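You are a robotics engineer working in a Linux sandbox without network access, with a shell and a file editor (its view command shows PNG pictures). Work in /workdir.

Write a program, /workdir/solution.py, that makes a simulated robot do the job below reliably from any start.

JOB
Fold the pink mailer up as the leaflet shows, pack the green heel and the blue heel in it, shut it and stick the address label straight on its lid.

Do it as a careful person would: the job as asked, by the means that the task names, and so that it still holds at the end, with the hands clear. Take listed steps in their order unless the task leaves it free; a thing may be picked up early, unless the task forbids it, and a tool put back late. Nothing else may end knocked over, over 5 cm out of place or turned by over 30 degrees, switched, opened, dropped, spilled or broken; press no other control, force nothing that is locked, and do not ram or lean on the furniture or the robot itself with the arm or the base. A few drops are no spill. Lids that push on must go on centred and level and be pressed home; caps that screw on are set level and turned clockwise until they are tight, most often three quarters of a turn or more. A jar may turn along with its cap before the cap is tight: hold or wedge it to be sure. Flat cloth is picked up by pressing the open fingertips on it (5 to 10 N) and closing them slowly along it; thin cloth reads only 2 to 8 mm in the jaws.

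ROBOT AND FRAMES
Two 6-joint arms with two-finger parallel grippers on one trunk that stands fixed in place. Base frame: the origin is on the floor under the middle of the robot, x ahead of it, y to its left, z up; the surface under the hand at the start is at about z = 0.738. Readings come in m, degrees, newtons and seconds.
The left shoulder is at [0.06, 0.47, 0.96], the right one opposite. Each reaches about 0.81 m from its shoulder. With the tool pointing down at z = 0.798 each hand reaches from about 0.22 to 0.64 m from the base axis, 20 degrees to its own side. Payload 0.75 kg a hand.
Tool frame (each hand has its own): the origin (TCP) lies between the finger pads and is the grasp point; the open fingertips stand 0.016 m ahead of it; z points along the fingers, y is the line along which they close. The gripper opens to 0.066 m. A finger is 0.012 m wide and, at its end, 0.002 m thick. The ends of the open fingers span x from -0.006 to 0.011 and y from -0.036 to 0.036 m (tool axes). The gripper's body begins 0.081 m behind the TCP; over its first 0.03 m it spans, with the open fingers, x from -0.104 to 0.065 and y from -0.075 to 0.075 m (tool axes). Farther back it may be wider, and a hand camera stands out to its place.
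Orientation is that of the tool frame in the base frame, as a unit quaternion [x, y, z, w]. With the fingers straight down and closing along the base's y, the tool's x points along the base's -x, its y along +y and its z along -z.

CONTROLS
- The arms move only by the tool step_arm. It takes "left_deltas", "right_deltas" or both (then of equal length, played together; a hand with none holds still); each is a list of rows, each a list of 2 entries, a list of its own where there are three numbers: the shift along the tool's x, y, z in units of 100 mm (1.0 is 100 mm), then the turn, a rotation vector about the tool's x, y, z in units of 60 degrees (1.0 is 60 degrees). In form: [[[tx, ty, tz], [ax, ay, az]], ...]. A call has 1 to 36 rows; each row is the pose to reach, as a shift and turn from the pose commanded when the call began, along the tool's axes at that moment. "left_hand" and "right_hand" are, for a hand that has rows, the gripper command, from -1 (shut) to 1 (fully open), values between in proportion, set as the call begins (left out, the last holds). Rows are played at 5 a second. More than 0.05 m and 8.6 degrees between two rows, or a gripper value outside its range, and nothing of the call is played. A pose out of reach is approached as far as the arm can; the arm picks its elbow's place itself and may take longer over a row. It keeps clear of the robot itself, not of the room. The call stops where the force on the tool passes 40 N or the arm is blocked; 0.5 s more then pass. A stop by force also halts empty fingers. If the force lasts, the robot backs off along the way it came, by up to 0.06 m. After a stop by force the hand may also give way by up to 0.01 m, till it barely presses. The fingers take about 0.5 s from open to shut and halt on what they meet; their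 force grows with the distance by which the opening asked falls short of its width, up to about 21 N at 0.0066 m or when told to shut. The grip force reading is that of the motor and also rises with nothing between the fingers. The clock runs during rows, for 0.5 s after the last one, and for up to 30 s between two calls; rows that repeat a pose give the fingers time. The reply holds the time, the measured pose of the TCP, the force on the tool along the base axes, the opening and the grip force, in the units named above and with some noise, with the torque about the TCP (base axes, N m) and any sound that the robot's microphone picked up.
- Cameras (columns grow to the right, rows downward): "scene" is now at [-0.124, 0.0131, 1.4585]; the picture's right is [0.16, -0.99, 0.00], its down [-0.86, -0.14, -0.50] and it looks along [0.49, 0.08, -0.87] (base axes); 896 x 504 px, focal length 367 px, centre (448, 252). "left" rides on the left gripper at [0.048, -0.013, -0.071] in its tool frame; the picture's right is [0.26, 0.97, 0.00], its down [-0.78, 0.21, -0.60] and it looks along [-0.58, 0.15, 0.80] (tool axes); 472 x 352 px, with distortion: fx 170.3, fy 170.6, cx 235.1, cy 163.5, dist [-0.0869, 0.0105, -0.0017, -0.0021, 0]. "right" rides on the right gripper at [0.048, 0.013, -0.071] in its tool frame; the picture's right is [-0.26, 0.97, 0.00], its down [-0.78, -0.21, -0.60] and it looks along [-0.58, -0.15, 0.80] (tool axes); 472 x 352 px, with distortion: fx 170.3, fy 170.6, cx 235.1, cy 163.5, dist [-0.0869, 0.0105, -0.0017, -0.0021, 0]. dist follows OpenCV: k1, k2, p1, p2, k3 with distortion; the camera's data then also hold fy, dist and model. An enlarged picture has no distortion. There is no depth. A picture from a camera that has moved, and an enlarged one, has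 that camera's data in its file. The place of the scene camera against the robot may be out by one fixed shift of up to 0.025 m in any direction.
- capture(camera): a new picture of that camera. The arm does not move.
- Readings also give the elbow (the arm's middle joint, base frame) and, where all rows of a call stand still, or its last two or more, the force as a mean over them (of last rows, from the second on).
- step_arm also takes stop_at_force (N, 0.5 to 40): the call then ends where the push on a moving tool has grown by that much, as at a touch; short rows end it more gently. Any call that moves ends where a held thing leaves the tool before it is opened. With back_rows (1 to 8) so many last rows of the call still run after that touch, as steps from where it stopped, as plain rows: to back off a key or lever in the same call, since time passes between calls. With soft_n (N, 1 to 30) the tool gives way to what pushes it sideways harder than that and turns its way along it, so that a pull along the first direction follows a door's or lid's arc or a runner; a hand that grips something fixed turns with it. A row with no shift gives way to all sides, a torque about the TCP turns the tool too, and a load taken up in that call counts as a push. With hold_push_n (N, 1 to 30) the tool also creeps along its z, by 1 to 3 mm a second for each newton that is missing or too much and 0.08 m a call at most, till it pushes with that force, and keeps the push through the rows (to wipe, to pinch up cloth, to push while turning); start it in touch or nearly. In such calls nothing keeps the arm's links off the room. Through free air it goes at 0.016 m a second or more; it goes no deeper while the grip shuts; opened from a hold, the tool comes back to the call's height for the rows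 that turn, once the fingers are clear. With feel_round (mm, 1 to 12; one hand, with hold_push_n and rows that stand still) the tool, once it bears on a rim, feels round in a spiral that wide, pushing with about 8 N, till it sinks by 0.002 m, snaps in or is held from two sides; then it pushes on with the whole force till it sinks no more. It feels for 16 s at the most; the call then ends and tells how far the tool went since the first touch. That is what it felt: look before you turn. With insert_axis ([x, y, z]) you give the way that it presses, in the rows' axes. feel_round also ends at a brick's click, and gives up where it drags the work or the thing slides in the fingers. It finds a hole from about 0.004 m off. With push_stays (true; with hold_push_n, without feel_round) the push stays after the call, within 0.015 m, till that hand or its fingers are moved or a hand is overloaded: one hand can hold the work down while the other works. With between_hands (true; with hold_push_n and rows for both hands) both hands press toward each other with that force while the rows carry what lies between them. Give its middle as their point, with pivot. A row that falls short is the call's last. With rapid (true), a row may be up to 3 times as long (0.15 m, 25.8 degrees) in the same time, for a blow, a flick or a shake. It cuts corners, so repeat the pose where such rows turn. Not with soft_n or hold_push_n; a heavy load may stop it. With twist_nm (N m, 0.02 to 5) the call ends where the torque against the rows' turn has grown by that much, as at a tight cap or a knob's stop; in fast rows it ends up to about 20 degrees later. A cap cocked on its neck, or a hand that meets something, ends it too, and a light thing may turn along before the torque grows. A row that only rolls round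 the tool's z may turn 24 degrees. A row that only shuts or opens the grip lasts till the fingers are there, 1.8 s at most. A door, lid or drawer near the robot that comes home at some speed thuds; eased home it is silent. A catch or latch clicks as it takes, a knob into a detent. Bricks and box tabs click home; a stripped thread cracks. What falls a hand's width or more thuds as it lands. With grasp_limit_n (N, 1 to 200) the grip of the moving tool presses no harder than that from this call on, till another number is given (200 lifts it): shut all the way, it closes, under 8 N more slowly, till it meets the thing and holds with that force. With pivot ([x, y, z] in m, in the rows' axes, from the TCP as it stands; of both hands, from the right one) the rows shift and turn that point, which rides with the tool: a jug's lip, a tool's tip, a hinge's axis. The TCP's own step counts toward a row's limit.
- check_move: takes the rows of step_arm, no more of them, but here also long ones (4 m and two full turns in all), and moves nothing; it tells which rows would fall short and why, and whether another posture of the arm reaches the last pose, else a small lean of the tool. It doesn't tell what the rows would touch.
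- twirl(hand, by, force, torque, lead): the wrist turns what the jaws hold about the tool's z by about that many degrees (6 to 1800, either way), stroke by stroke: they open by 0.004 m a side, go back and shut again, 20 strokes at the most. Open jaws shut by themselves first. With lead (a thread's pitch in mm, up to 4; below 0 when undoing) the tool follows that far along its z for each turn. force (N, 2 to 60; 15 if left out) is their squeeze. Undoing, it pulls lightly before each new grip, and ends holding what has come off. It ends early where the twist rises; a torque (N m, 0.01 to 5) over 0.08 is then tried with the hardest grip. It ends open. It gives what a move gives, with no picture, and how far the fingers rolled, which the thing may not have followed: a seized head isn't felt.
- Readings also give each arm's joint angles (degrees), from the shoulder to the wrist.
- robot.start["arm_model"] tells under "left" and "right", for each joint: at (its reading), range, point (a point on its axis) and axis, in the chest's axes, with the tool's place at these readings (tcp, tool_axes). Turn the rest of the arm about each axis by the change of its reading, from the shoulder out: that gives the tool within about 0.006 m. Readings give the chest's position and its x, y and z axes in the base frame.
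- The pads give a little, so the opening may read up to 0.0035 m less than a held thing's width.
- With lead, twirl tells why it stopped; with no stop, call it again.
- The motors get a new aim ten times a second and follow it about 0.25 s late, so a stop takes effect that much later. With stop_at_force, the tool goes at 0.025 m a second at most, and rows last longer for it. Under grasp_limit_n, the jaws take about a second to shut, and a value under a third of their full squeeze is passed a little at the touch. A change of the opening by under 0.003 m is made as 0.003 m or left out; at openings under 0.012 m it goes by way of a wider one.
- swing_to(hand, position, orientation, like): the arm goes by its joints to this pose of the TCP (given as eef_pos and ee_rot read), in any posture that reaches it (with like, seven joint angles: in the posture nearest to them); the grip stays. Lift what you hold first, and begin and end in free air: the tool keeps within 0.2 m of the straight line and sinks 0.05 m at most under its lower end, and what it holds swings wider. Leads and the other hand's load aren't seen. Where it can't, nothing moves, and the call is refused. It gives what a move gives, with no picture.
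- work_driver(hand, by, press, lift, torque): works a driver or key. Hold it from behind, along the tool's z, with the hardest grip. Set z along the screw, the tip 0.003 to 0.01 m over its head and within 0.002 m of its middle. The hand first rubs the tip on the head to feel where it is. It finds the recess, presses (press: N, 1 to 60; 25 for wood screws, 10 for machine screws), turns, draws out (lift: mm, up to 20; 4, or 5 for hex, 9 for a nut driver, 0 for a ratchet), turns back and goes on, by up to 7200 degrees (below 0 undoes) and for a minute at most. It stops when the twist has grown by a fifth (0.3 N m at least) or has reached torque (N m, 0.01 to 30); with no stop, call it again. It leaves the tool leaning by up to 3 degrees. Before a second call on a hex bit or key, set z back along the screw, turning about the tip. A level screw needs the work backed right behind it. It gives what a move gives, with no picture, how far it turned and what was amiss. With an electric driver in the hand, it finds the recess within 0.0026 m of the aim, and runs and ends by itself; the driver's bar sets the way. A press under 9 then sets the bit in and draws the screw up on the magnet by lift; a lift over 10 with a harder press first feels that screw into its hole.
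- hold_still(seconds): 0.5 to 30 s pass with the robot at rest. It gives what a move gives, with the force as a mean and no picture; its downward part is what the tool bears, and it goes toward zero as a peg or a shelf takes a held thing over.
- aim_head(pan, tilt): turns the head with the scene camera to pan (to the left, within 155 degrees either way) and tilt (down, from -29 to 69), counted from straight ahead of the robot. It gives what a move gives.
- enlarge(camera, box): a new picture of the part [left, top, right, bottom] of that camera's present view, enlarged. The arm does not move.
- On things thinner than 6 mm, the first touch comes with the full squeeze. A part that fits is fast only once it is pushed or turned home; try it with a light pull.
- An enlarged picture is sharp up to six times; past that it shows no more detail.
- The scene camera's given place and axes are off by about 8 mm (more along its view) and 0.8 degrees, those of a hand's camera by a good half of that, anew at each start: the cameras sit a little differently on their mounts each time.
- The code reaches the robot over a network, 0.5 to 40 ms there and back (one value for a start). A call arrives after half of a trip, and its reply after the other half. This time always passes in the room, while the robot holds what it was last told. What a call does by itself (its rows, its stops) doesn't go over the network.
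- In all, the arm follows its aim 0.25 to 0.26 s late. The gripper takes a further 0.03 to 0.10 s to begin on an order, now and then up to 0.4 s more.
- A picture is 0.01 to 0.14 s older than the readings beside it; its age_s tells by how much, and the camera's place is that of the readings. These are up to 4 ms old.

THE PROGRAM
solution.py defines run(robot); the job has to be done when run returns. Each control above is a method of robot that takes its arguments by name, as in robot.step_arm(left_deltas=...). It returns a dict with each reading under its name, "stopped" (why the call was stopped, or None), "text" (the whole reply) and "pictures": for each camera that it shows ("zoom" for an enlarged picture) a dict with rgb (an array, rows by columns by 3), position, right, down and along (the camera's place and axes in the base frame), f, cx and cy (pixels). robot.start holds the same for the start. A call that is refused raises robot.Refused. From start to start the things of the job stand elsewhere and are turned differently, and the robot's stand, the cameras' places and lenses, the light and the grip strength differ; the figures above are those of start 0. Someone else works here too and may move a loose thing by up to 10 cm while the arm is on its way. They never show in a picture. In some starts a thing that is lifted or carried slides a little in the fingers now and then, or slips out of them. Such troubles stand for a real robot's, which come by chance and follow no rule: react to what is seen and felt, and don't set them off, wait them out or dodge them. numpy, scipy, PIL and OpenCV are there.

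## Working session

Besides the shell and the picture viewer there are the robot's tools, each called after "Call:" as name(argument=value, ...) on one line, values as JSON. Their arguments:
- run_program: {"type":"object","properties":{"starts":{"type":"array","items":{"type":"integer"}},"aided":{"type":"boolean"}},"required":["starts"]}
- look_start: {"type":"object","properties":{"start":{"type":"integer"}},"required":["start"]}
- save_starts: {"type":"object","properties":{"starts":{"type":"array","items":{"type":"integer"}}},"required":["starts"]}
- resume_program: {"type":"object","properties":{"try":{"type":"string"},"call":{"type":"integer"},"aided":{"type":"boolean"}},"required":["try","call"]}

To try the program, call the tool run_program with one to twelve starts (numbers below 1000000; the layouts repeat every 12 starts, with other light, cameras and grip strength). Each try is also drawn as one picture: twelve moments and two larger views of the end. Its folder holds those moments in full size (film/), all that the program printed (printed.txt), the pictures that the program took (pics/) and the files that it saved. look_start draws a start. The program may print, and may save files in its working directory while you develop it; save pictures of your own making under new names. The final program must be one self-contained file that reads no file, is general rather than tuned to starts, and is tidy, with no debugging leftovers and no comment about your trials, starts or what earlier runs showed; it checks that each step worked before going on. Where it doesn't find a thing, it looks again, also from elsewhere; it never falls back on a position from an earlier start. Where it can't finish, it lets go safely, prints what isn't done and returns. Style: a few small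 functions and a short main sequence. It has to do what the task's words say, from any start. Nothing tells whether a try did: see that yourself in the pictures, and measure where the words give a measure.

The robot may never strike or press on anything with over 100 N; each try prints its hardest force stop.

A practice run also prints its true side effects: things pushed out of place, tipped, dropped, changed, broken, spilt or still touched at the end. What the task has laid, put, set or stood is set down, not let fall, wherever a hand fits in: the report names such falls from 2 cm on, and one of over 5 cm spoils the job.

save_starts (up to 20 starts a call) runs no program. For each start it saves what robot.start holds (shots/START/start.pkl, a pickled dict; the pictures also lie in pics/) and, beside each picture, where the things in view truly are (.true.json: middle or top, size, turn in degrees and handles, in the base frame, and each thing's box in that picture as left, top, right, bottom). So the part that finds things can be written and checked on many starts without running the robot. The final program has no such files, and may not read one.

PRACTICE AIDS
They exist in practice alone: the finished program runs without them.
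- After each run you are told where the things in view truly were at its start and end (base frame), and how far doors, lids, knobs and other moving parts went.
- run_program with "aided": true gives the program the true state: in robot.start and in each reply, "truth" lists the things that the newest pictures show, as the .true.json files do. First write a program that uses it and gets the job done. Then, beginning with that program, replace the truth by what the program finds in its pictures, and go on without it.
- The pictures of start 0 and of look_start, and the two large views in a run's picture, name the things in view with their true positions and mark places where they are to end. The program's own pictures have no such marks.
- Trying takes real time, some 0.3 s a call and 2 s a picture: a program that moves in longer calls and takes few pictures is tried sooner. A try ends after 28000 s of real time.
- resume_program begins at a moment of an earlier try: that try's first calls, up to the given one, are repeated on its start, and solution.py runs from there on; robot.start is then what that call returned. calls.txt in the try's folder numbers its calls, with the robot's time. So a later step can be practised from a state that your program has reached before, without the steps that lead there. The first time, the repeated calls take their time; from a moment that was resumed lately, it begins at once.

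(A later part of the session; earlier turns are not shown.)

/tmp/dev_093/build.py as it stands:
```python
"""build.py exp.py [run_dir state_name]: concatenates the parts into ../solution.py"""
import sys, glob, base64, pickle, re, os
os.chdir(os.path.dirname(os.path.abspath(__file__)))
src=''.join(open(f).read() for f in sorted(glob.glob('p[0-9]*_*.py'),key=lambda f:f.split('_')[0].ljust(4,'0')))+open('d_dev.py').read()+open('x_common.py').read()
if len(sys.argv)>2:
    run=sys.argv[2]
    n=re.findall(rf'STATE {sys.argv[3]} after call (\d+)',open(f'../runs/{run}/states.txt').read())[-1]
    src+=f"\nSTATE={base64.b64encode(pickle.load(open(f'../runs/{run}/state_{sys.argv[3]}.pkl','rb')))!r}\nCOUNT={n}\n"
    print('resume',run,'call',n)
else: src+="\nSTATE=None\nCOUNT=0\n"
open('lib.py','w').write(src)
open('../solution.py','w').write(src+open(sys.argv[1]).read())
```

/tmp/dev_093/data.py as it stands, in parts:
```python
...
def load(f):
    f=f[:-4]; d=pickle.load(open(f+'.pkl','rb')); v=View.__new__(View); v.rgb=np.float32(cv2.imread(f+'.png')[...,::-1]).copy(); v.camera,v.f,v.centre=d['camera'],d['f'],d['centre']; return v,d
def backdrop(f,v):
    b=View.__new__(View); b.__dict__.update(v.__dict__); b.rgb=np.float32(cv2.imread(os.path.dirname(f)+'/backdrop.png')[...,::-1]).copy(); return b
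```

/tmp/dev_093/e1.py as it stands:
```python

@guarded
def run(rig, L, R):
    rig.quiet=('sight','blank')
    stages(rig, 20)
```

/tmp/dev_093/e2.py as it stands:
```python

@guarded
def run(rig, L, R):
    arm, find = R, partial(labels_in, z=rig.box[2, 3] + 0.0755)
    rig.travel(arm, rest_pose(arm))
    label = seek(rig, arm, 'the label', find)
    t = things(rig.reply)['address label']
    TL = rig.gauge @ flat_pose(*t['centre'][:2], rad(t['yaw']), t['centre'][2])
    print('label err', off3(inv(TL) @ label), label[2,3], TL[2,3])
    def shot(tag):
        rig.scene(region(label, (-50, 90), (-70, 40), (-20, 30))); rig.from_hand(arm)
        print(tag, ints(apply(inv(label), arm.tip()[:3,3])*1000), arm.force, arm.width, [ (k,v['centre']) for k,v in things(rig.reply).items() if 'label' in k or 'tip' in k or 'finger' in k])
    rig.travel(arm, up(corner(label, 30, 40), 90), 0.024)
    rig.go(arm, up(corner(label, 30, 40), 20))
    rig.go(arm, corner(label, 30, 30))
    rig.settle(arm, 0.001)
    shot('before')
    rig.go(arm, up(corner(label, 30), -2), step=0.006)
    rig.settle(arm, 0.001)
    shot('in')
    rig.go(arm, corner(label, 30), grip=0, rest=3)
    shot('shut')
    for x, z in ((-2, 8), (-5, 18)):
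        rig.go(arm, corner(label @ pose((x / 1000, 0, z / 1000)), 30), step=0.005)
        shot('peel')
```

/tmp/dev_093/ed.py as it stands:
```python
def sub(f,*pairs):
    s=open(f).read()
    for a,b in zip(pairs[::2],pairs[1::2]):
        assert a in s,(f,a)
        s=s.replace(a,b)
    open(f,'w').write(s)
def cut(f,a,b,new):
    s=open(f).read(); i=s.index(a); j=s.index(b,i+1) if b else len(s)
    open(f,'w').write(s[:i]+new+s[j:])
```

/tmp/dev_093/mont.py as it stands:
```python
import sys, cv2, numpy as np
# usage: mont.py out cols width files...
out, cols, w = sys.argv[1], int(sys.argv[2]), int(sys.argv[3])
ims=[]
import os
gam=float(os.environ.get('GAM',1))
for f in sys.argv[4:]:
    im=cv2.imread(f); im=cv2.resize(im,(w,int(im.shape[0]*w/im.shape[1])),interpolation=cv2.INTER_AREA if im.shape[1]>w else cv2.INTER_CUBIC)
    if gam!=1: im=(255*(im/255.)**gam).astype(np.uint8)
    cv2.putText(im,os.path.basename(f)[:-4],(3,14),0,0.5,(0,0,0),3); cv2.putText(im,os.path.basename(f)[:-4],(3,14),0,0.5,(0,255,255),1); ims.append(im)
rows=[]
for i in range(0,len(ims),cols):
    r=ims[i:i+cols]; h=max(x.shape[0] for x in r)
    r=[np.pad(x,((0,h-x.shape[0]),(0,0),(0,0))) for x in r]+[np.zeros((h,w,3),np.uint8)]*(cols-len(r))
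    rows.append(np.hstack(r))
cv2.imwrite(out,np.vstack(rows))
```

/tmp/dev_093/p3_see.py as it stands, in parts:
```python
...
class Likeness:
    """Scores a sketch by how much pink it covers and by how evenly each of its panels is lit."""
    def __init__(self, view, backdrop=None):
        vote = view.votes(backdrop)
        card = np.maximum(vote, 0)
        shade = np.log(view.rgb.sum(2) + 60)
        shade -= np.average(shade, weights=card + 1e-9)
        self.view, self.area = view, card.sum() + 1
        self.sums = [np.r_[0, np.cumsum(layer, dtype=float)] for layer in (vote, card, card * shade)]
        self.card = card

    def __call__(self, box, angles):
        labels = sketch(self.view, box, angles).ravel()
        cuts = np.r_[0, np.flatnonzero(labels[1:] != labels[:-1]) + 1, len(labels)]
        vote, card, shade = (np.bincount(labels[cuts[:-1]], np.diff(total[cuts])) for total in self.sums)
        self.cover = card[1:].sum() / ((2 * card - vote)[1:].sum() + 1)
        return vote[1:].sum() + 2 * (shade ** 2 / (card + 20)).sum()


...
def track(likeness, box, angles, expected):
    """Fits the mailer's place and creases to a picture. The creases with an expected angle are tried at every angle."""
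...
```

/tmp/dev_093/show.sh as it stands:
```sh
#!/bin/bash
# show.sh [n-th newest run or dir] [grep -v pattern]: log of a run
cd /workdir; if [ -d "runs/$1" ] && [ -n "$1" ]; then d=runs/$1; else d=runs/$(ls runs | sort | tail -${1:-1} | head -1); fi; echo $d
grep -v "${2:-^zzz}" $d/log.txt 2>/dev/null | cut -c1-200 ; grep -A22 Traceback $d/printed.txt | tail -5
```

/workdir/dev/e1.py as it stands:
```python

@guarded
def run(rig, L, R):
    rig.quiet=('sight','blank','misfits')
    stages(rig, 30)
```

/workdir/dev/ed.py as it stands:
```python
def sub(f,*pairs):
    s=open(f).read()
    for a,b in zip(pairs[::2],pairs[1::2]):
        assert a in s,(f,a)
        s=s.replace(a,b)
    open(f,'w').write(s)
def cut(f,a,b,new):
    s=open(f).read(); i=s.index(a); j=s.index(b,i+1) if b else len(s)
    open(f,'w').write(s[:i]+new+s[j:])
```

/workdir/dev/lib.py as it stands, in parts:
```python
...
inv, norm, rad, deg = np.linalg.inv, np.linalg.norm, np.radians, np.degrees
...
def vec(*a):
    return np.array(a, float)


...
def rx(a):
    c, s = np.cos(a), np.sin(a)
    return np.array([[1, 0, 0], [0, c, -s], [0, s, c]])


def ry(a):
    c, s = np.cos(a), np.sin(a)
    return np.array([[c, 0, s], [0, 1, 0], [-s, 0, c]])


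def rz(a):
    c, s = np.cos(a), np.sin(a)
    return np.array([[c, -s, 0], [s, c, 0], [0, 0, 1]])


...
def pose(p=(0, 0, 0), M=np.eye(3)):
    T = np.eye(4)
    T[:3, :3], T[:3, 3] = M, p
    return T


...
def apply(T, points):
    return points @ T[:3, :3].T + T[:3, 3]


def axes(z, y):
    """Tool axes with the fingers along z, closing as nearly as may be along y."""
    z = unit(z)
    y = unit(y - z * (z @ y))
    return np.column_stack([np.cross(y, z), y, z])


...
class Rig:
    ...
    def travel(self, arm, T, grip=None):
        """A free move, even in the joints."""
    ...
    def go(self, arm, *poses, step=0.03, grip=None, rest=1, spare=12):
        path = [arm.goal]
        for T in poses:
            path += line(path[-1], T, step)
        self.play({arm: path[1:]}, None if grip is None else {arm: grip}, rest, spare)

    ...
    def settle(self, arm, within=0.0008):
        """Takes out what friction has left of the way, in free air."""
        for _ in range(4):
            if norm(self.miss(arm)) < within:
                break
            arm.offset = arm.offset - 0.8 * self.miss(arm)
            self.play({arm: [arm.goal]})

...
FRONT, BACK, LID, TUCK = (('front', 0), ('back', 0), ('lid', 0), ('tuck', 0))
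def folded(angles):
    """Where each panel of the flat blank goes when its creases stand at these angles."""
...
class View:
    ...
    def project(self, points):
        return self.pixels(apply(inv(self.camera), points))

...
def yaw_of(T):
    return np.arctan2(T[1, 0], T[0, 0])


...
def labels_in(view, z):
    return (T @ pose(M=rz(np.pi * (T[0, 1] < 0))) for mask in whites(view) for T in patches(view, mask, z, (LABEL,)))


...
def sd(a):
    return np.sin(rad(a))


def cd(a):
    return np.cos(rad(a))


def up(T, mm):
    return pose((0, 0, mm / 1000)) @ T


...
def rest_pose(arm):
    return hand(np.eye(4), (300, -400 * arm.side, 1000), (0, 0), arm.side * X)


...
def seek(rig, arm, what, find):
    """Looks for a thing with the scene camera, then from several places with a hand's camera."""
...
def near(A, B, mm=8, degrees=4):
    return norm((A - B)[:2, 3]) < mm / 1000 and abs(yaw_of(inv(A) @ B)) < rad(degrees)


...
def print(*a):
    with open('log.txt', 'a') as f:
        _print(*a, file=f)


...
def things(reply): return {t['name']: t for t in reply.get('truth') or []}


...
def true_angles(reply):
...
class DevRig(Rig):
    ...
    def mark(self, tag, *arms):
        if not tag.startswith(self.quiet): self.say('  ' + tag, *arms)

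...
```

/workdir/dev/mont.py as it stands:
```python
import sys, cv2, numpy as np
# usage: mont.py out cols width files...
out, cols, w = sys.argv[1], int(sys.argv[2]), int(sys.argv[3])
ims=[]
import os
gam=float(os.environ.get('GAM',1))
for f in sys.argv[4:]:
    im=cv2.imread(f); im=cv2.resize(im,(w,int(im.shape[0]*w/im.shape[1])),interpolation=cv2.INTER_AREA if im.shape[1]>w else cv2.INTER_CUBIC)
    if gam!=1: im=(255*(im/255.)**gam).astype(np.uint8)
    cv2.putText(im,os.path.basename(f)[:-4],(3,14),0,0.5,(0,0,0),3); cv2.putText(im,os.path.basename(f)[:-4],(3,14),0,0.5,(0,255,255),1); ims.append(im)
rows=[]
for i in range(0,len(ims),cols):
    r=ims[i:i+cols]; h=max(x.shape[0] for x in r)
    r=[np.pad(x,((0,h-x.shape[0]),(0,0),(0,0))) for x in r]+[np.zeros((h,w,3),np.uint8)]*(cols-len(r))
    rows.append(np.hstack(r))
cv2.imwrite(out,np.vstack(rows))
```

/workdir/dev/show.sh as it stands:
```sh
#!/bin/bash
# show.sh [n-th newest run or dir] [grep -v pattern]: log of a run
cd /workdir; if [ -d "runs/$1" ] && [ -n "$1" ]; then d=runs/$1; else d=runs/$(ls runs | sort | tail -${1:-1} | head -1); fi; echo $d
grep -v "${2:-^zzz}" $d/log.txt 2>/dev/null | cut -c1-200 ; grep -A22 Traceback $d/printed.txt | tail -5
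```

View /tmp/m.png

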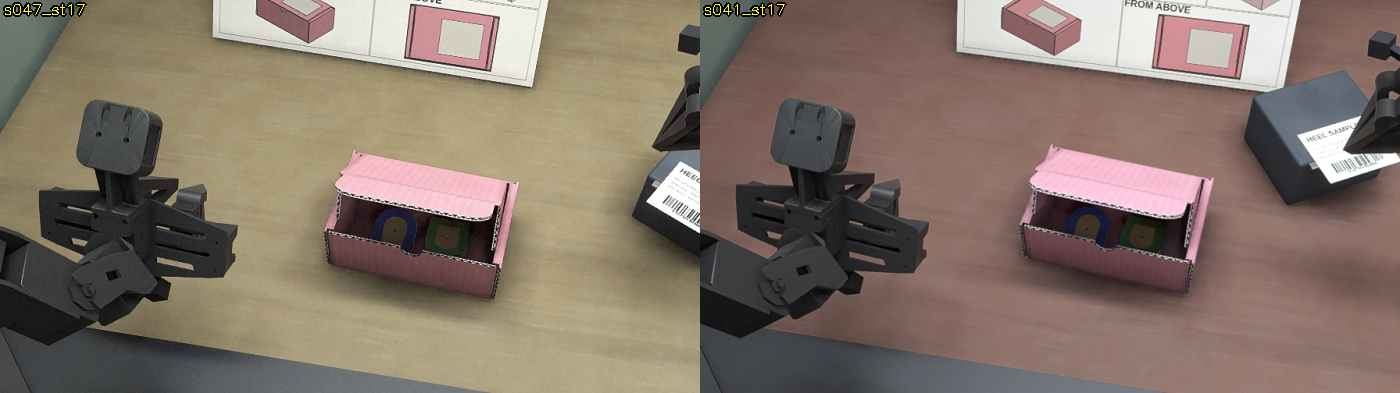

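```bash
cd /workdir/dev; sed -n 205,301p p3_see.py; cat t6.py data.py
```

```text
def align(likeness, box, angles, finest=0.1):
    x, score = climb(lambda x: likeness(shifted(box, x), angles), np.zeros(3), vec(16, 16, 6), finest)
    return score, shifted(box, x)


def search(likeness, z, angles):
    """Finds the mailer anywhere on the table."""
    view = likeness.view
    points = view.on_level(np.argwhere(cv2.erode(likeness.card, np.ones((5, 5))) > 0.8)[::5, ::-1], z)
    points = points[(points[:, 0] < 0.58) & (points[:, 1] > -0.3)]
    if len(points) < 20:
        raise Failed('the mailer is not in sight')
    guesses = [flat_pose(*np.median(points, 0)[:2], rad(yaw), z) @ pose((0, -0.06, 0)) for yaw in range(0, 360, 20)]
    _, box = max((align(likeness, box, angles, 1) for box in guesses), key=lambda found: found[0])
    return align(likeness, box, angles)[1]


TURNS = np.array([rz(rad(yaw)) for yaw in range(360)])


def patches(view, mask, z, shapes):
    """Poses on the level z of the things in the mask that have one of these shapes (mm), the likeliest first."""
    found, ways = [], TURNS[::5, :2, 0]
    for contour, shape in product(cv2.findContours(np.uint8(mask), cv2.RETR_LIST, cv2.CHAIN_APPROX_SIMPLE)[0], shapes):
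        if cv2.contourArea(hull := cv2.convexHull(contour)) > 200:
            points = view.on_level(hull[:, 0], z)
            ray = points.mean(0) - view.camera[:3, 3]
            reach = (np.c_[ways, ways @ ray[:2] / -ray[2]] @ TURNS @ shape.T).max(2)
            gaps = (1000 * points[:, :2] @ ways.T).max(0) - reach
            middles = gaps @ ways * 2 / len(ways)
            gaps -= middles @ ways.T
            yaw = gaps.std(1).argmin()
            misfit = gaps[yaw].std() + 0.25 * abs(gaps[yaw].mean())
            if misfit < 2.6 and (abs(middles[yaw] - (410, 120)) < (270, 480)).all():
                found.append((misfit, flat_pose(*middles[yaw] / 1000, rad(yaw), z)))
    patches.misfits = sorted(round(m, 2) for m, _ in found)
    return [T for _, T in sorted(found, key=lambda item: item[0])]


HEEL = np.array([(x, y, 15 + 0.145 * x) for x, y in [(-26.5, -21), (-26.5, 21), *(TURNS[np.r_[-90:91:15], :2, 0] * 22.5 + (4, 0))]])
LABEL = np.array(list(product((-42.5, 42.5), (-35, 35), (0,))))
COLOURS = ('green', 'blue')


def coloured(view, colour):
    red, green, blue = cv2.split(cv2.GaussianBlur(view.rgb, (0, 0), 0.8))
    return green > np.maximum(1.08 * red, blue) + 6 if colour == 'green' else blue > np.maximum(1.2 * red, green) + 10


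def heels_in(view, colour, table):
    """A heel's sides may be too dark to show their colour."""
    return patches(view, coloured(view, colour), table, (HEEL, np.vstack([HEEL, HEEL * (1, 1, 0)])))


def whites(view):
    """Masks of the white things, for several ideas of white."""
    white = cv2.GaussianBlur(view.rgb, (0, 0), 0.8).min(2)
    return [white > share * np.percentile(white, 99.5) for share in (0.72, 0.85, 0.93, 0.6)]


def labels_in(view, z):
    return (T @ pose(M=rz(np.pi * (T[0, 1] < 0))) for mask in whites(view) for T in patches(view, mask, z, (LABEL,)))


def held_label(view, place):
    """The pose of a label near this place, told by its two far corners."""
    for mask in whites(view):
        edge = max(cv2.findContours(np.uint8(mask), cv2.RETR_LIST, cv2.CHAIN_APPROX_SIMPLE)[0], key=cv2.contourArea)
        points = apply(inv(place), view.on_level(edge[:, 0], place[2, 3]))
        left, right = (points[(points @ (side, 1, 0)).argmax()] for side in (-1, 1))
        if abs(norm(right - left) - 0.085) < 0.004:
            return place @ pose((left + right) * (0.5, 0.5, 0), rz(np.arctan2(*(right - left)[1::-1]))) @ pose((0, -0.035, 0))
    return place


def track(likeness, box, angles, expected):
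    """Fits the mailer's place and creases to a picture. The creases with an expected angle are tried at every angle."""
    hoped = angles | expected
    names = [name for name in hoped if name in expected or name[1] == 0]
    prior = vec(*map(hoped.get, names))

    def state(x):
        return shifted(box, x), angles | dict(zip(names, x[3:]))

    def score(x):
        return likeness(*state(x)) - 1e-4 * likeness.area * abs(x[3:] - prior).sum()

    def fit(creases):
        x = np.r_[climb(lambda x: score(np.r_[x, creases]), np.zeros(3), vec(16, 16, 6), 0.2)[0], creases]
        for _ in range(2):
            for k in (3 + names.index(name) for name in expected):
                x = max((np.r_[x[:k], a, x[k + 1:]] for a in (x[k], *range(-16, 125, 8))), key=score)
            x = climb(score, x, np.r_[2, 2, 1, np.full(len(names), 6)], 0.2)[0]
        return x
    found = state(max(map(fit, (prior, [angles.get(name, 0) for name in names])), key=score))
    likeness(*found)
    return *found, likeness.cover
"""t6.py glob: re-runs the tracker on saved looks"""
from data import *
import sys,re
for r in sorted(glob.glob('/workdir/runs/'+sys.argv[1])):
    out=[]; cov=[]; errs=[]
    for l in open(r+'/log.txt'):
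        if l.startswith(' look'):
            f=glob.glob(r+'/s%03d_*.pkl'%int(l.split()[1][1:]))[0]; v,d=load(f); b=backdrop(f,v)
            if d['true'] is None or b.rgb.shape!=v.rgb.shape or v.f<900: continue
            ta=true_angles(d); exp=d.get('expected') or {}
            B,A,c=track(Likeness(v,b),d['box'],d['angles'],exp); E=inv(d['true'])@B; cov.append(c); errs.append((*E[:2,3]*1000,deg(yaw_of(E))))
            bad=[f'{n}{A[k]:.0f}/{ta[k]:.0f}' for n,k in zip(SHORT,KEYS) if k in exp and k in ta and abs(A[k]-ta[k])>7]
            if abs(E[:2,3]).max()>.0025 or bad: out.append(f"{f.split('/')[-1][:-4]} {off3(E)} {' '.join(bad)}")
    if errs: print(r.split('/')[-1],'cover>%.2f'%min(cov),'mean',np.mean(errs,0),'sd',np.std(errs,0),' | '.join(out[:6]))
from lib import *
from builtins import print
import glob,os
def load(f):
    f=f[:-4]; d=pickle.load(open(f+'.pkl','rb')); v=View.__new__(View); v.rgb=np.float32(cv2.imread(f+'.png')[...,::-1]).copy(); v.camera,v.f,v.centre=d['camera'],d['f'],d['centre']; return v,d
def backdrop(f,v):
    b=View.__new__(View); b.__dict__.update(v.__dict__); b.rgb=np.float32(cv2.imread(os.path.dirname(f)+'/backdrop.png')[...,::-1]).copy(); return b
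```

```bash
cd /workdir/dev; cat > t7.py <<'E'
"""t7.py glob: error of the tuck's edge in looks at the half-shut lid"""
from data import *
import sys,re
for r in sorted(glob.glob('/workdir/runs/'+sys.argv[1])):
    out=[]
    for l in open(r+'/log.txt'):
        if l.startswith(' look'):
            f=glob.glob(r+'/s%03d_*.pkl'%int(l.split()[1][1:]))[0]; d=pickle.load(open(f,'rb')); exp=d.get('expected') or {}
            if LID not in exp or d['true'] is None: continue
            v,d=load(f); b=backdrop(f,v)
            if b.rgb.shape!=v.rgb.shape: continue
            ta=true_angles(d)
            if TUCK not in ta: continue
            B,A,c=track(Likeness(v,b),d['box'],d['angles'],exp); E=inv(d['true'])@B
            e=lambda B,A: apply(inv(d['true'])@B, apply(folded({BACK:90,LID:A[LID],TUCK:A[TUCK]})[TUCK],vec(6,274,0))/1000)*1000
            D=e(B,A)-e(d['true'],ta); a=ta[LID]
            out.append(f"y{E[1,3]*1000:.1f} B{A[BACK]:.0f} F{A[FRONT]:.0f} L{A[LID]:.0f}/{a:.0f} T{A[TUCK]:.0f}/{ta[TUCK]:.0f} up {D@(0,cd(a),sd(a)):.1f} out {D@(0,-sd(a),cd(a)):.1f}")
    if out: print(r.split('/')[-1],' | '.join(out[:3]))
E
python3 build.py e1.py >/dev/null; python3 t7.py '095*'
python3 - <<'E'
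from ed import *
sub('p3_see.py', "for layer in (vote, card, card * shade)]", "for layer in (vote, card, card * shade, np.minimum(shade + 0.5, 0))]",
"vote, card, shade = (np.bincount(labels[cuts[:-1]], np.diff(total[cuts])) for total in self.sums)", "vote, card, shade, dark = (np.bincount(labels[cuts[:-1]], np.diff(total[cuts])) for total in self.sums)",
"return vote[1:].sum() + 2 * (shade ** 2 / (card + 20)).sum()", "return vote[1:].sum() + 2 * (shade ** 2 / (card + 20)).sum() + (angles.get(LID, 0) > 30) * dark[4:6].sum()")
E
python3 build.py e1.py >/dev/null; echo; python3 t7.py '09[35]*'
```

```text
095_start37 y-4.3 B88 F92 L56/53 T-2/5 up -4.6 out 3.4
095_start38 y-4.6 B88 F90 L48/48 T8/5 up -6.5 out 3.1
095_start39 y-4.1 B88 F95 L64/51 T16/4 up -47.8 out -5.1 | y1.0 B88 F94 L24/22 T66/72 up -2.3 out 2.9 | y28.5 B88 F35 L40/26 T78/88 up 0.7 out -19.5
095_start40 y2.0 B94 F89 L49/54 T7/4 up 12.6 out -1.9
095_start41 y-2.6 B88 F84 L52/51 T9/5 up -7.4 out 1.6
095_start42 y-4.5 B88 F86 L48/51 T18/3 up -8.7 out 1.8
095_start43 y-4.5 B88 F92 L48/51 T22/6 up -9.7 out 0.9
095_start44 y-3.6 B88 F90 L52/51 T4/6 up -4.0 out 2.8
095_start45 y-4.6 B88 F92 L48/50 T16/3 up -9.8 out 2.1
095_start46 y2.4 B94 F87 L46/52 T10/3 up 12.7 out -2.5
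095_start47 y0.4 B91 F88 L45/53 T32/6 up -1.5 out -5.4

093_start10 y-3.6 B88 F91 L48/49 T8/3 up -4.5 out 2.4
093_start23 y-2.9 B88 F94 L48/51 T16/3 up -5.2 out 1.1
093_start28 y-4.6 B88 F90 L48/52 T18/3 up -4.7 out 2.2
093_start3 y-3.9 B88 F93 L48/51 T20/7 up -6.5 out 1.1
093_start5 y-3.4 B88 F93 L48/51 T22/6 up -8.0 out 0.3
093_start6 y-4.7 B88 F90 L48/54 T28/6 up -6.6 out 0.0
093_start8 y-4.1 B88 F90 L48/52 T23/3 up -9.5 out 0.6
095_start37 y-4.3 B88 F92 L48/53 T24/5 up -6.3 out 0.7
095_start38 y-4.6 B88 F90 L48/48 T8/5 up -6.5 out 3.1
095_start39 y-3.1 B88 F94 L48/51 T20/4 up -8.1 out 0.5 | y1.0 B88 F94 L24/22 T66/72 up -2.3 out 2.9 | y28.5 B88 F35 L40/26 T80/88 up 0.7 out -20.9
095_start40 y-4.1 B88 F90 L48/54 T25/4 up -4.8 out 0.3
095_start41 y-3.1 B88 F88 L48/51 T21/5 up -7.8 out 0.2
095_start42 y-3.9 B88 F91 L48/51 T16/3 up -5.6 out 2.0
095_start43 y-4.0 B88 F92 L50/51 T15/6 up -6.6 out 2.1
095_start44 y-3.6 B88 F90 L52/51 T4/6 up -4.0 out 2.8
095_start45 y-4.6 B88 F92 L48/50 T14/3 up -7.0 out 2.7
095_start46 y2.4 B94 F87 L46/52 T8/3 up 14.1 out -2.5
095_start47 y0.4 B88 F88 L48/53 T36/6 up -12.1 out -7.3
```

```bash
cd /workdir; sed -n 176,196p runs/095_start41/log.txt | cut -c1-170; for d in runs/093_start* runs/095_start*; do echo -n "${d##*start}: "; grep -E "^  (peel|laid)" $d/log.txt | sed -e 's/| r ([^)]*)//; s/ g[0-9.]* |.*//' | head -4 | tr '\n' ';' | sed 's/  */ /g'; echo; done
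```

```text
   ~ box moved 2.3 12.9 0.7 call 593 l(1,34,62)
  leg | l (1,34,62) m(-2,3,-1) F(-6,-9,13) w65.7 g0.1 | L92 T88 rt86 ri93 | off 4.0 36.5 0.7
 look s49 0s cover 0.99 moved 0.0 4.5 0.8 err -0.9 -1.3 0.1 
== 19 place the mailer ok, call 595, t 1084
  label seen [-0. -0.] |  | off 1.0 1.1 -0.2
  peel | r (331,56,83) m(1,2,-5) F(-6,12,-12) w0.0 g32.8 |  | off 1.0 1.1 -0.2
  peel | r (332,53,83) m(5,0,-15) F(-5,10,-20) w0.0 g33.1 |  | off 1.0 1.1 -0.2
Trouble: the label does not peel
 look s53 0s cover 0.99 moved 0.0 0.0 0.0 err -1.0 -1.1 0.2 
  label seen [0. 0.] |  | off 1.0 1.1 -0.2
  peel | r (333,51,84) m(2,1,-5) F(-4,11,-8) w0.0 g33.4 |  | off 1.0 1.1 -0.2
  peel | r (333,46,84) m(5,-3,-14) F(-1,8,-14) w0.0 g32.8 |  | off 1.0 1.1 -0.2
Trouble: the label does not peel
 look s57 0s cover 0.99 moved 0.0 0.0 0.0 err -1.0 -1.1 0.2 
  label seen [ 0. -0.] |  | off 1.0 1.1 -0.2
  peel | r (333,44,84) m(1,1,-4) F(-6,13,-13) w0.0 g32.4 |  | off 1.0 1.1 -0.2
  peel | r (334,42,85) m(5,-1,-14) F(-5,9,-18) w0.0 g32.4 |  | off 1.0 1.1 -0.2
Trouble: the label does not peel
 look s61 0s cover 0.99 moved 0.0 0.0 0.0 err -1.0 -1.1 0.2 
FAILED could not stick the label on
  failed s63 | l (-200,-26,151) m(0,0,0) F(2,4,-2) w66.0 g0.1 | r (395,8,161) m(1,0,11) F(0,4,-5) w23.9 g0.1 |  | off 1.0 1.1 -0.2
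10:  peel m(1,1,-9) F(-5,13,-12) w0.0; peel m(0,0,-3) F(-1,5,-4) w0.0; peel m(-1,-1,-2) F(-1,2,-4) w0.0; laid 3.3 -2.6 -1.4 m(0,-1,0) F(-4,4,-4) w0.0;
23:  peel m(3,1,-6) F(-7,14,-15) w0.0; peel m(-1,-1,0) F(-2,2,-5) w0.0; peel m(-2,-2,0) F(-2,2,-4) w0.0; laid 1.8 -2.5 0.4 m(0,0,0) F(4,-2,4) w0.0;
28:  peel m(2,1,-7) F(-8,11,-8) w0.0; peel m(1,-1,-3) F(-1,2,-4) w0.0; peel m(-1,-1,0) F(-2,3,-3) w0.0; laid 3.0 -1.4 0.3 m(1,1,-1) F(-2,1,2) w0.0;
3:  peel m(4,-1,-8) F(-2,4,-7) w0.0; peel m(1,2,0) F(2,-1,-5) w0.0; peel m(1,0,-1) F(-2,-1,-3) w0.0; laid 0.1 -1.6 0.3 m(0,1,0) F(-5,2,-4) w0.0;
5:  peel m(0,2,-1) F(-2,5,-5) w0.0; peel m(0,0,-1) F(-1,3,-6) w0.0; peel m(-1,-2,-2) F(-1,2,-5) w0.0; laid 1.6 -0.6 -0.3 m(-2,0,2) F(5,-2,3) w0.0;
6:  peel m(2,0,-5) F(-6,10,-13) w0.0; peel m(1,0,-2) F(1,-1,-3) w0.0; peel m(2,0,0) F(-2,2,-5) w0.0; laid 2.1 1.8 0.4 m(0,1,0) F(-2,3,4) w0.0;
7: 
8:  peel m(2,0,-3) F(-2,1,-5) w0.1; peel m(-1,0,1) F(2,0,-5) w0.1; peel m(0,-1,0) F(-3,2,-4) w0.1; laid 1.0 -2.3 -0.3 m(-1,0,0) F(-3,2,-1) w0.1;
36: 
37:  peel m(2,2,-2) F(0,3,-4) w0.0; peel m(1,1,1) F(0,4,-5) w0.0; peel m(0,0,1) F(-1,1,-4) w0.0; laid 2.4 -1.7 0.1 m(0,0,0) F(-3,1,-2) w0.0;
38:  peel m(2,1,-6) F(-7,10,-7) w0.0; peel m(1,0,-2) F(-2,2,-5) w0.0; peel m(0,-2,-1) F(0,0,-5) w0.0; laid 2.2 -1.7 0.4 m(1,0,-2) F(-4,1,-4) w0.0;
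39: 
40:  peel m(2,0,-7) F(-6,9,-7) w0.0; peel m(1,-1,-2) F(-1,1,-5) w0.0; peel m(-1,-1,0) F(-2,3,-3) w0.0; laid 2.4 -2.5 0.6 m(0,0,0) F(-4,2,3) w0.0;
41:  peel m(1,2,-5) F(-6,12,-12) w0.0; peel m(5,0,-15) F(-5,10,-20) w0.0; peel m(2,1,-5) F(-4,11,-8) w0.0; peel m(5,-3,-14) F(-1,8,-14) w0.0;
42:  peel m(0,-1,-2) F(-2,2,-5) w0.0; peel m(-2,-1,1) F(2,-1,-5) w0.0; peel m(1,0,2) F(-2,3,-4) w0.0; laid 1.3 -0.6 -0.1 m(-1,1,0) F(-4,2,-4) w0.0;
43:  peel m(2,-2,-6) F(-2,4,-12) w0.0; peel m(2,-2,-5) F(0,1,-5) w0.0; peel m(0,-2,-1) F(-1,2,-6) w0.0; laid 2.1 0.8 0.2 m(-1,0,0) F(1,-1,-3) w0.0;
44:  peel m(-2,1,0) F(-2,2,-5) w0.0; peel m(-1,0,1) F(3,-1,-3) w0.0; peel m(0,-1,-1) F(-3,0,-5) w0.0; laid 5.4 -1.4 -0.4 m(1,-1,-1) F(-2,1,1) w0.0;
45:  peel m(-1,-1,0) F(1,1,-6) w0.0; peel m(-1,0,2) F(2,-2,-4) w0.0; peel m(-3,-1,2) F(1,-1,-4) w0.0; laid 3.7 1.5 -0.3 m(-1,-1,1) F(3,-1,-4) w0.0;
46: 
47:  peel m(2,1,-6) F(-8,11,-13) w0.2; peel m(1,-1,-2) F(-1,2,-6) w0.0; peel m(0,-2,-2) F(-2,5,-4) w0.0; laid 1.2 -2.1 0.1 m(0,0,-1) F(5,-2,3) w0.2;
```

```bash
cd /workdir/dev; cat > t8.py <<'E'
"""label estimate vs truth"""
from data import *
import sys
for r in sorted(glob.glob('/workdir/runs/'+sys.argv[1])):
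    fs=sorted(glob.glob(r+'/s*_st20.pkl')) if '093' not in r else sorted(glob.glob(r+'/s*_st19.pkl'))
    if not fs: continue
    v,d=load(fs[0]); t=[t for t in d['truth'] if 'label' in t['name'] and 'feeder' not in t['name']]
    T=next((T for T in labels_in(v,d['box'][2,3]+.0755) if not near(T,d['box'],120,360)),None)
    c=apply(d['gauge'],vec(*t[0]['centre']))
    print(r.split('/')[-1], 'est',T[:3,3]*1000,'yaw %.0f'%deg(yaw_of(T)),'true in est',apply(inv(T),c)*1000, t[0].get('yaw'), 'gauge yaw %.1f'%deg(yaw_of(d['gauge'])))
E
python3 t8.py '09[35]*'
```

```text
093_start10 est [ 494.1 -145.   818.6] yaw -59 true in est [ 1.7 -2.5 -0. ] -60.0 gauge yaw 0.2
093_start23 est [ 442.8 -138.   807.7] yaw -78 true in est [ 1.9 -1.8  0. ] -79.0 gauge yaw 0.2
093_start28 est [ 429.1 -129.5  814.8] yaw -89 true in est [ 2.2  0.  -0. ] -90.0 gauge yaw 0.6
093_start3 est [ 426.6 -193.   821. ] yaw -121 true in est [ 0.3  1.2 -0. ] -121.0 gauge yaw -0.3
093_start5 est [ 442.1 -219.3  815.1] yaw -82 true in est [ 3.5 -0.4 -0. ] -82.0 gauge yaw -0.3
093_start6 est [ 456.9 -156.7  812.8] yaw -107 true in est [ 2.   2.9 -0. ] -107.0 gauge yaw 0.2
093_start8 est [ 408.7 -136.2  813. ] yaw -108 true in est [1.8 1.8 0. ] -108.0 gauge yaw -0.1Traceback (most recent call last):
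  File "/workdir/dev/t8.py", line 10, in <module>
    print(r.split('/')[-1], 'est',T[:3,3]*1000,'yaw %.0f'%deg(yaw_of(T)),'true in est',apply(inv(T),c)*1000, t[0].get('yaw'), 'gauge yaw %.1f'%deg(yaw_of(d['gauge'])))
                                  ~^^^^^^
TypeError: 'NoneType' object is not subscriptable
```

```bash
cd /workdir/dev; python3 - <<'E'
from ed import *
sub('t8.py', "    c=apply(", "    if T is None: print(r,'none',[f.split('/')[-1] for f in sorted(glob.glob(r+'/s*_st20*.pkl'))]); continue\n    c=apply(")
E
python3 t8.py '095*'; cd ../runs/095_start41; ls s*st20*.png; cd /workdir/dev; python3 mont.py /tmp/m.png 2 700 $(ls ../runs/095_start41/s*st20*.png | head -1) $(ls ../runs/095_start37/s*st20*.png | head -1)
```

```text
/workdir/runs/095_start37 none ['s050_st20.pkl', 's051_st20.pkl', 's052_st20.pkl', 's053_st20.pkl', 's054_st20.pkl', 's055_st20.pkl', 's056_st20.pkl']
/workdir/runs/095_start38 none ['s044_st20.pkl', 's045_st20.pkl', 's046_st20.pkl', 's047_st20.pkl', 's048_st20.pkl', 's049_st20.pkl', 's050_st20.pkl']
/workdir/runs/095_start40 none ['s049_st20.pkl', 's050_st20.pkl', 's051_st20.pkl', 's052_st20.pkl', 's053_st20.pkl', 's054_st20.pkl', 's055_st20.pkl']
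/workdir/runs/095_start41 none ['s050_st20.pkl', 's051_st20.pkl', 's052_st20.pkl', 's053_st20.pkl', 's054_st20.pkl', 's055_st20.pkl', 's056_st20.pkl', 's057_st20.pkl', 's058_st20.pkl', 's059_st20.pkl', 's060_st20.pkl', 's061_st20.pkl', 's062_st20.pkl', 's063_st20.pkl']
/workdir/runs/095_start42 none ['s051_st20.pkl', 's052_st20.pkl', 's053_st20.pkl', 's054_st20.pkl', 's055_st20.pkl', 's056_st20.pkl', 's057_st20.pkl']
/workdir/runs/095_start43 none ['s051_st20.pkl', 's052_st20.pkl', 's053_st20.pkl', 's054_st20.pkl', 's055_st20.pkl', 's056_st20.pkl', 's057_st20.pkl']
/workdir/runs/095_start44 none ['s040_st20.pkl', 's041_st20.pkl', 's042_st20.pkl', 's043_st20.pkl', 's044_st20.pkl', 's045_st20.pkl', 's046_st20.pkl']
/workdir/runs/095_start45 none ['s047_st20.pkl', 's048_st20.pkl', 's049_st20.pkl', 's050_st20.pkl', 's051_st20.pkl', 's052_st20.pkl', 's053_st20.pkl']
/workdir/runs/095_start47 none ['s043_st20.pkl', 's044_st20.pkl', 's045_st20.pkl', 's046_st20.pkl', 's047_st20.pkl', 's048_st20.pkl', 's049_st20.pkl']
s050_st20.png
s051_st20.png
s052_st20.png
s053_st20.png
s054_st20.png
s055_st20.png
s056_st20.png
s057_st20.png
s058_st20.png
s059_st20.png
s060_st20.png
s061_st20.png
s062_st20.png
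s063_st20.png
```

View /tmp/m.png

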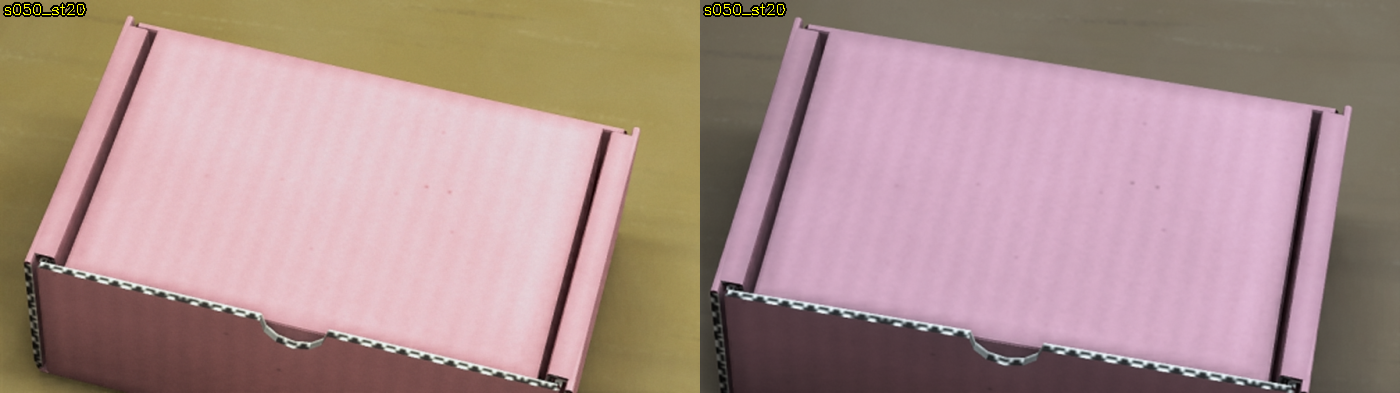

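```bash
cd /workdir/dev; sed -i 's/load(fs\[0\])/load(fs[1])/' t8.py; python3 t8.py '095*'; python3 - <<'E'
from data import *
ims=[]
for r,k in (('095_start41',2),('095_start41',1),('095_start45',2),('095_start45',1)):
    f=sorted(glob.glob('/workdir/runs/'+r+'/s*_st20.pkl'))[k]; v,d=load(f)
    t=[t for t in d['truth'] if 'label' in t['name'] and 'feeder' not in t['name']][0]
    if k==1: print(t)
    u=v.project(apply(d['gauge'],vec(*t['centre']))).astype(int)
    ims.append(cv2.resize(np.pad(v.rgb,((99,99),(99,99),(0,0)))[u[1]+99-70:u[1]+99+70,u[0]+99-70:u[0]+99+70],None,fx=2.5,fy=2.5))
cv2.imwrite('/tmp/m.png',np.hstack(ims)[...,::-1])
E
```

```text
095_start37 est [ 429.6 -212.   812.5] yaw -77 true in est [ 2.1 -0.6  0. ] -77.0 gauge yaw 0.2
095_start38 est [ 416.7 -129.1  817.6] yaw -86 true in est [ 2.7  2.  -0. ] -85.0 gauge yaw -0.2
095_start40 est [ 430.  -129.2  814.1] yaw -89 true in est [ 2.6  0.4 -0. ] -90.0 gauge yaw 0.7
095_start41 est [ 443.4 -218.9  814. ] yaw -82 true in est [ 3.4 -0.5 -0. ] -82.0 gauge yaw -0.2
095_start42 est [ 457.1 -157.8  814.3] yaw -107 true in est [ 1.8  2.7 -0. ] -107.0 gauge yaw 0.2
095_start43 est [ 352.9 -208.7  811. ] yaw -88 true in est [3.4 2.1 0. ] -87.0 gauge yaw -0.5
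095_start44 est [ 407.6 -136.8  812.5] yaw -108 true in est [1.4 2.3 0. ] -108.0 gauge yaw -0.2
095_start45 est [ 488.5 -180.7  824.3] yaw -101 true in est [ 0.9  3.7 -0. ] -100.0 gauge yaw 0.0
095_start47 est [ 440.4 -138.5  807.9] yaw -78 true in est [ 1.9 -1.6  0. ] -79.0 gauge yaw 0.2
{'name': 'address label', 'centre': [0.445, -0.222, 0.814], 'size': [0.085, 0.07, 0.0], 'yaw': -82.0, 'tilt': 0, 'foot_top_z': [0.813, 0.814]}
{'name': 'address label', 'centre': [0.488, -0.182, 0.822], 'size': [0.085, 0.07, 0.0], 'yaw': -100.0, 'tilt': 0, 'foot_top_z': [0.821, 0.822]}[ WARN:0@0.269] global loadsave.cpp:1063 imwrite_ Unsupported depth image for selected encoder is fallbacked to CV_8U.
```

View /tmp/m.png

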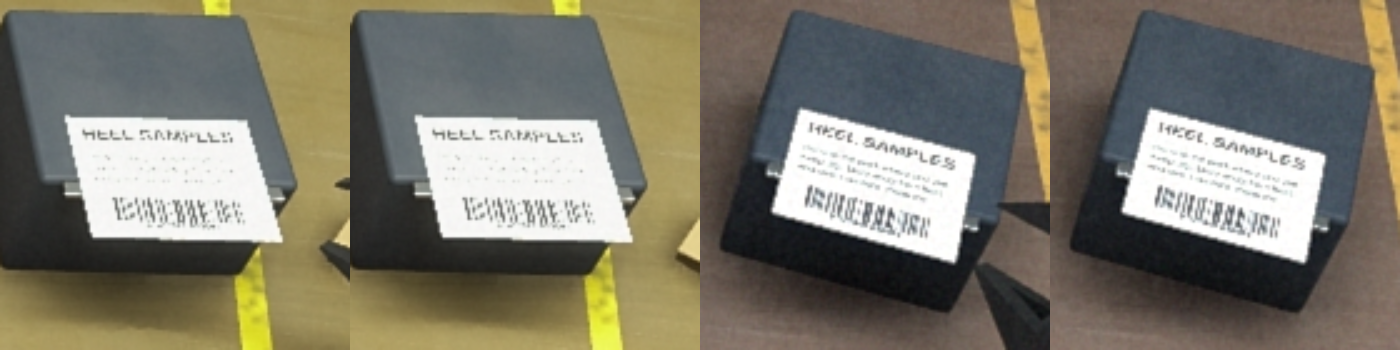

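```bash
cd /workdir/dev; cat e1.py e2.py; cat build.py | head -40; python3 - <<'E'
from ed import *
sub('p3_see.py', "for layer in (vote, card, card * shade, np.minimum(shade + 0.5, 0))]", "for layer in (vote, card, card * shade)]",
 "vote, card, shade, dark = (np", "vote, card, shade = (np",
 " + (angles.get(LID, 0) > 30) * dark[4:6].sum()", "")
E
cat > e3.py <<'E'

PX, PY, BEND = 36, -10, 30
PATH = [(-0.28 * z, 0, z, 0, 0) for z in range(2, 25, 2)]


@guarded
def run(rig, L, R):
    def corner(label, bend, back=0):
        M = axes(vec(-1, 1, 0), -Z)
        return label @ pose((vec(0, -11.7, 0) - back * M[:, 2]) / 1000, rx(rad(-bend))) @ pose((PX / 1000, PY / 1000, 0), M)
    def find(view):
        return (T for T in labels_in(view, rig.box[2, 3] + 0.0755) if not near(T, rig.box, 120, 360))
    arm = R
    rig.travel(arm, rest_pose(arm))
    label = seek(rig, arm, 'the label', find)
    rig.travel(arm, up(corner(label, BEND, 32), 100), 0.028)
    rig.go(arm, up(corner(label, BEND, 32), 30))
    rig.go(arm, up(corner(label, BEND, 26), -2))
    rig.settle(arm, 0.001)
    rig.go(arm, up(corner(label, BEND), -2), step=0.006)
    rig.settle(arm, 0.001)
    rig.box = label
    rig.mark('open', arm)
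    rig.go(arm, corner(label, BEND), grip=0, rest=3)
    rig.mark('shut', arm)
    C = inv(label) @ arm.goal
    for x, y, z, roll, twist in PATH:
        rig.go(arm, label @ pose(C[:3, 3] + vec(x, y, z) / 1000, rz(rad(twist)) @ ry(rad(roll)) @ C[:3, :3]), step=0.005)
        t = things(rig.reply).get('address label')
        rig.mark(f'peel {t and t["foot_top_z"]}', arm)
E
python3 build.py e3.py ../runs/095_start41 20
```

```text
@guarded
def run(rig, L, R):
    rig.quiet=('sight','blank','misfits')
    stages(rig, 30)

@guarded
def run(rig, L, R):
    rig.stage += 1
    stages(rig)
"""build.py exp.py [run_dir state_name]: concatenates the parts into ../solution.py"""
import sys, glob, base64, pickle, re, os
os.chdir(os.path.dirname(os.path.abspath(__file__)))
src=''.join(open(f).read() for f in sorted(glob.glob('p[0-9]*_*.py'),key=lambda f:f.split('_')[0].ljust(4,'0')))+open('d_dev.py').read()+open('x_common.py').read()
if len(sys.argv)>2:
    run=sys.argv[2]
    n=re.findall(rf'STATE {sys.argv[3]} after call (\d+)',open(f'../runs/{run}/states.txt').read())[-1]
    src+=f"\nSTATE={base64.b64encode(pickle.load(open(f'../runs/{run}/state_{sys.argv[3]}.pkl','rb')))!r}\nCOUNT={n}\n"
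    print('resume',run,'call',n)
else: src+="\nSTATE=None\nCOUNT=0\n"
open('lib.py','w').write(src)
open('../solution.py','w').write(src+open(sys.argv[1]).read())
resume ../runs/095_start41 call 595
```

Call:
resume_program(try="095_start41", call=595, aided=true)

```text
start 41: the program ran to its end; ended at 1114 s after 21 calls; force stops 0; side effects: sp label is still touched; picture: runs/096_start41/film.png
truly, at the start (base frame, m): pink mailer middle [0.318, 0.194, 0.74], turned -78.0 degrees; green heel middle [0.323, 0.47, 0.748], turned -149.0 degrees; pink mailer inside top [0.322, 0.195, 0.741], turned -78.0 degrees; blue heel middle [0.469, 0.424, 0.748], turned -29.0 degrees; address label middle [0.445, -0.222, 0.814], turned -82.0 degrees; pink mailer right inner wall middle [0.356, 0.012, 0.74], turned to 0.0 degrees (shut 90.0, open 0.0); pink mailer right wall top middle [0.349, 0.044, 0.74], turned to 0.0 degrees (shut 90.0, open 0.0); pink mailer right front ear middle [0.259, 0.07, 0.74], turned to -0.0 degrees (shut 90.0, open 0.0); pink mailer right outer wall middle [0.343, 0.077, 0.74], turned to -0.0 degrees (shut 90.0, open 0.0); pink mailer left inner wall middle [0.28, 0.376, 0.74], turned to 0.0 degrees (shut 90.0, open 0.0); pink mailer right back ear middle [0.422, 0.104, 0.74], turned to 0.0 degrees (shut 90.0, open 0.0); pink mailer left wall top middle [0.287, 0.343, 0.74], turned to 0.0 degrees (shut 90.0, open 0.0); pink mailer front wall middle [0.236, 0.177, 0.74], turned to 0.0 degrees (shut 90.0, open 0.0); pink mailer left back ear middle [0.377, 0.317, 0.74], turned to 0.0 degrees (shut 90.0, open 0.0); pink mailer left outer wall middle [0.294, 0.31, 0.74], turned to -0.0 degrees (shut 90.0, open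 0.0); pink mailer left lid wing middle [0.462, 0.325, 0.74], turned to 0.0 degrees (shut 90.0, open 0.0)
truly, at the end (base frame, m): pink mailer middle [0.411, 0.084, 0.74], turned -96.0 degrees; green heel middle [0.403, 0.059, 0.751], turned 175.0 degrees; pink mailer inside top [0.415, 0.083, 0.741], turned -96.0 degrees; blue heel middle [0.408, 0.12, 0.751], turned 173.0 degrees; address label middle [0.44, -0.216, 0.83], turned -81.0 degrees; label feeder middle [0.491, -0.215, 0.776], turned -82.0 degrees; large bare heel middle [0.369, -0.351, 0.749], turned -75.0 degrees; small bare heel middle [0.474, -0.35, 0.746], turned -120.0 degrees; pink mailer left wall top middle [0.421, 0.168, 0.801], turned to 91.7 degrees (shut 90.0, open 0.0); pink mailer left outer wall middle [0.421, 0.172, 0.771], turned to 89.6 degrees (shut 90.0, open 0.0); pink mailer left front ear middle [0.39, 0.172, 0.769], turned to 89.5 degrees (shut 90.0, open 0.0); pink mailer left lid wing middle [0.421, 0.16, 0.776], turned to 89.0 degrees (shut 90.0, open 0.0); pink mailer left inner wall middle [0.42, 0.165, 0.771], turned to 87.6 degrees (shut 90.0, open 0.0); pink mailer left back ear middle [0.45, 0.165, 0.768], turned to 89.5 degrees (shut 90.0, open 0.0); long divider middle [0.38, -0.426, 0.755], turned 0.0 degrees; medium bare heel middle [0.264, -0.351, 0.748], turned 70.0 degrees
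truly, parts that move: pink mailer right inner wall turns from 90 (shut) to 0 (open) degrees: 0 at the start, 0 to 111.7 on the way, 92.8 at the end; pink mailer right wall top turns from 90 (shut) to 0 (open) degrees: 0 at the start, -0.4 to 91.7 on the way, 86.5 at the end; pink mailer right front ear turns from 90 (shut) to 0 (open) degrees: -0 at the start, -29 to 172 on the way, 89.5 at the end; pink mailer right outer wall turns from 90 (shut) to 0 (open) degrees: -0 at the start, -0.5 to 90.6 on the way, 89.6 at the end; pink mailer left inner wall turns from 90 (shut) to 0 (open) degrees: 0 at the start, 0 to 108.4 on the way, 87.6 at the end; pink mailer right back ear turns from 90 (shut) to 0 (open) degrees: 0 at the start, -26.2 to 158.8 on the way, 89.5 at the end; pink mailer left wall top turns from 90 (shut) to 0 (open) degrees: 0 at the start, -0.4 to 99.5 on the way, 91.7 at the end; pink mailer front wall turns from 90 (shut) to 0 (open) degrees: 0 at the start, 0 to 149.2 on the way, 89.3 at the end
```

```bash
cd /workdir/dev; ./show.sh | sed 's/ w[0-9.]* g.*//'
```

```text
runs/096_start41
  open | r (36,-20,3) m(0,1,0) F(0,-2,-5)
  shut | r (36,-19,7) m(0,2,2) F(-3,8,-6)
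  peel [0.813, 0.826] | r (36,-19,7) m(0,2,0) F(0,6,-7)
  peel [0.813, 0.826] | r (36,-19,8) m(1,2,-1) F(-1,8,-10)
  peel [0.813, 0.826] | r (35,-19,8) m(1,2,-3) F(-1,11,-12)
  peel [0.813, 0.827] | r (35,-19,8) m(2,2,-5) F(-3,13,-14)
  peel [0.813, 0.827] | r (35,-19,8) m(2,1,-7) F(-2,14,-16)
  peel [0.813, 0.827] | r (35,-20,8) m(3,0,-9) F(-3,13,-18)
  peel [0.813, 0.836] | r (34,-21,18) m(1,0,-1) F(0,3,-5)
  peel [0.813, 0.839] | r (32,-21,21) m(0,0,0) F(0,4,-6)
  peel [0.813, 0.842] | r (31,-20,23) m(0,0,0) F(0,3,-6)
  peel [0.813, 0.844] | r (30,-21,25) m(0,0,0) F(0,3,-7)
  peel [0.813, 0.845] | r (30,-20,27) m(0,0,0) F(1,3,-6)
  peel [0.813, 0.847] | r (29,-21,29) m(0,-1,0) F(0,3,-5)
```

```bash
cd /workdir/dev; sed -i 's/^PX, PY, BEND.*/PX, PY, BEND = 33, -10, 30/; s/^PATH.*/PATH = [(0,3,2,0,0),(0,6,4,0,0)] + [(-0.28 * z, 8+0.5*z, 6+z, 0, 0) for z in range(0, 19, 2)]/' e3.py; python3 build.py e3.py ../runs/095_start41 20
```

```text
resume ../runs/095_start41 call 595
```

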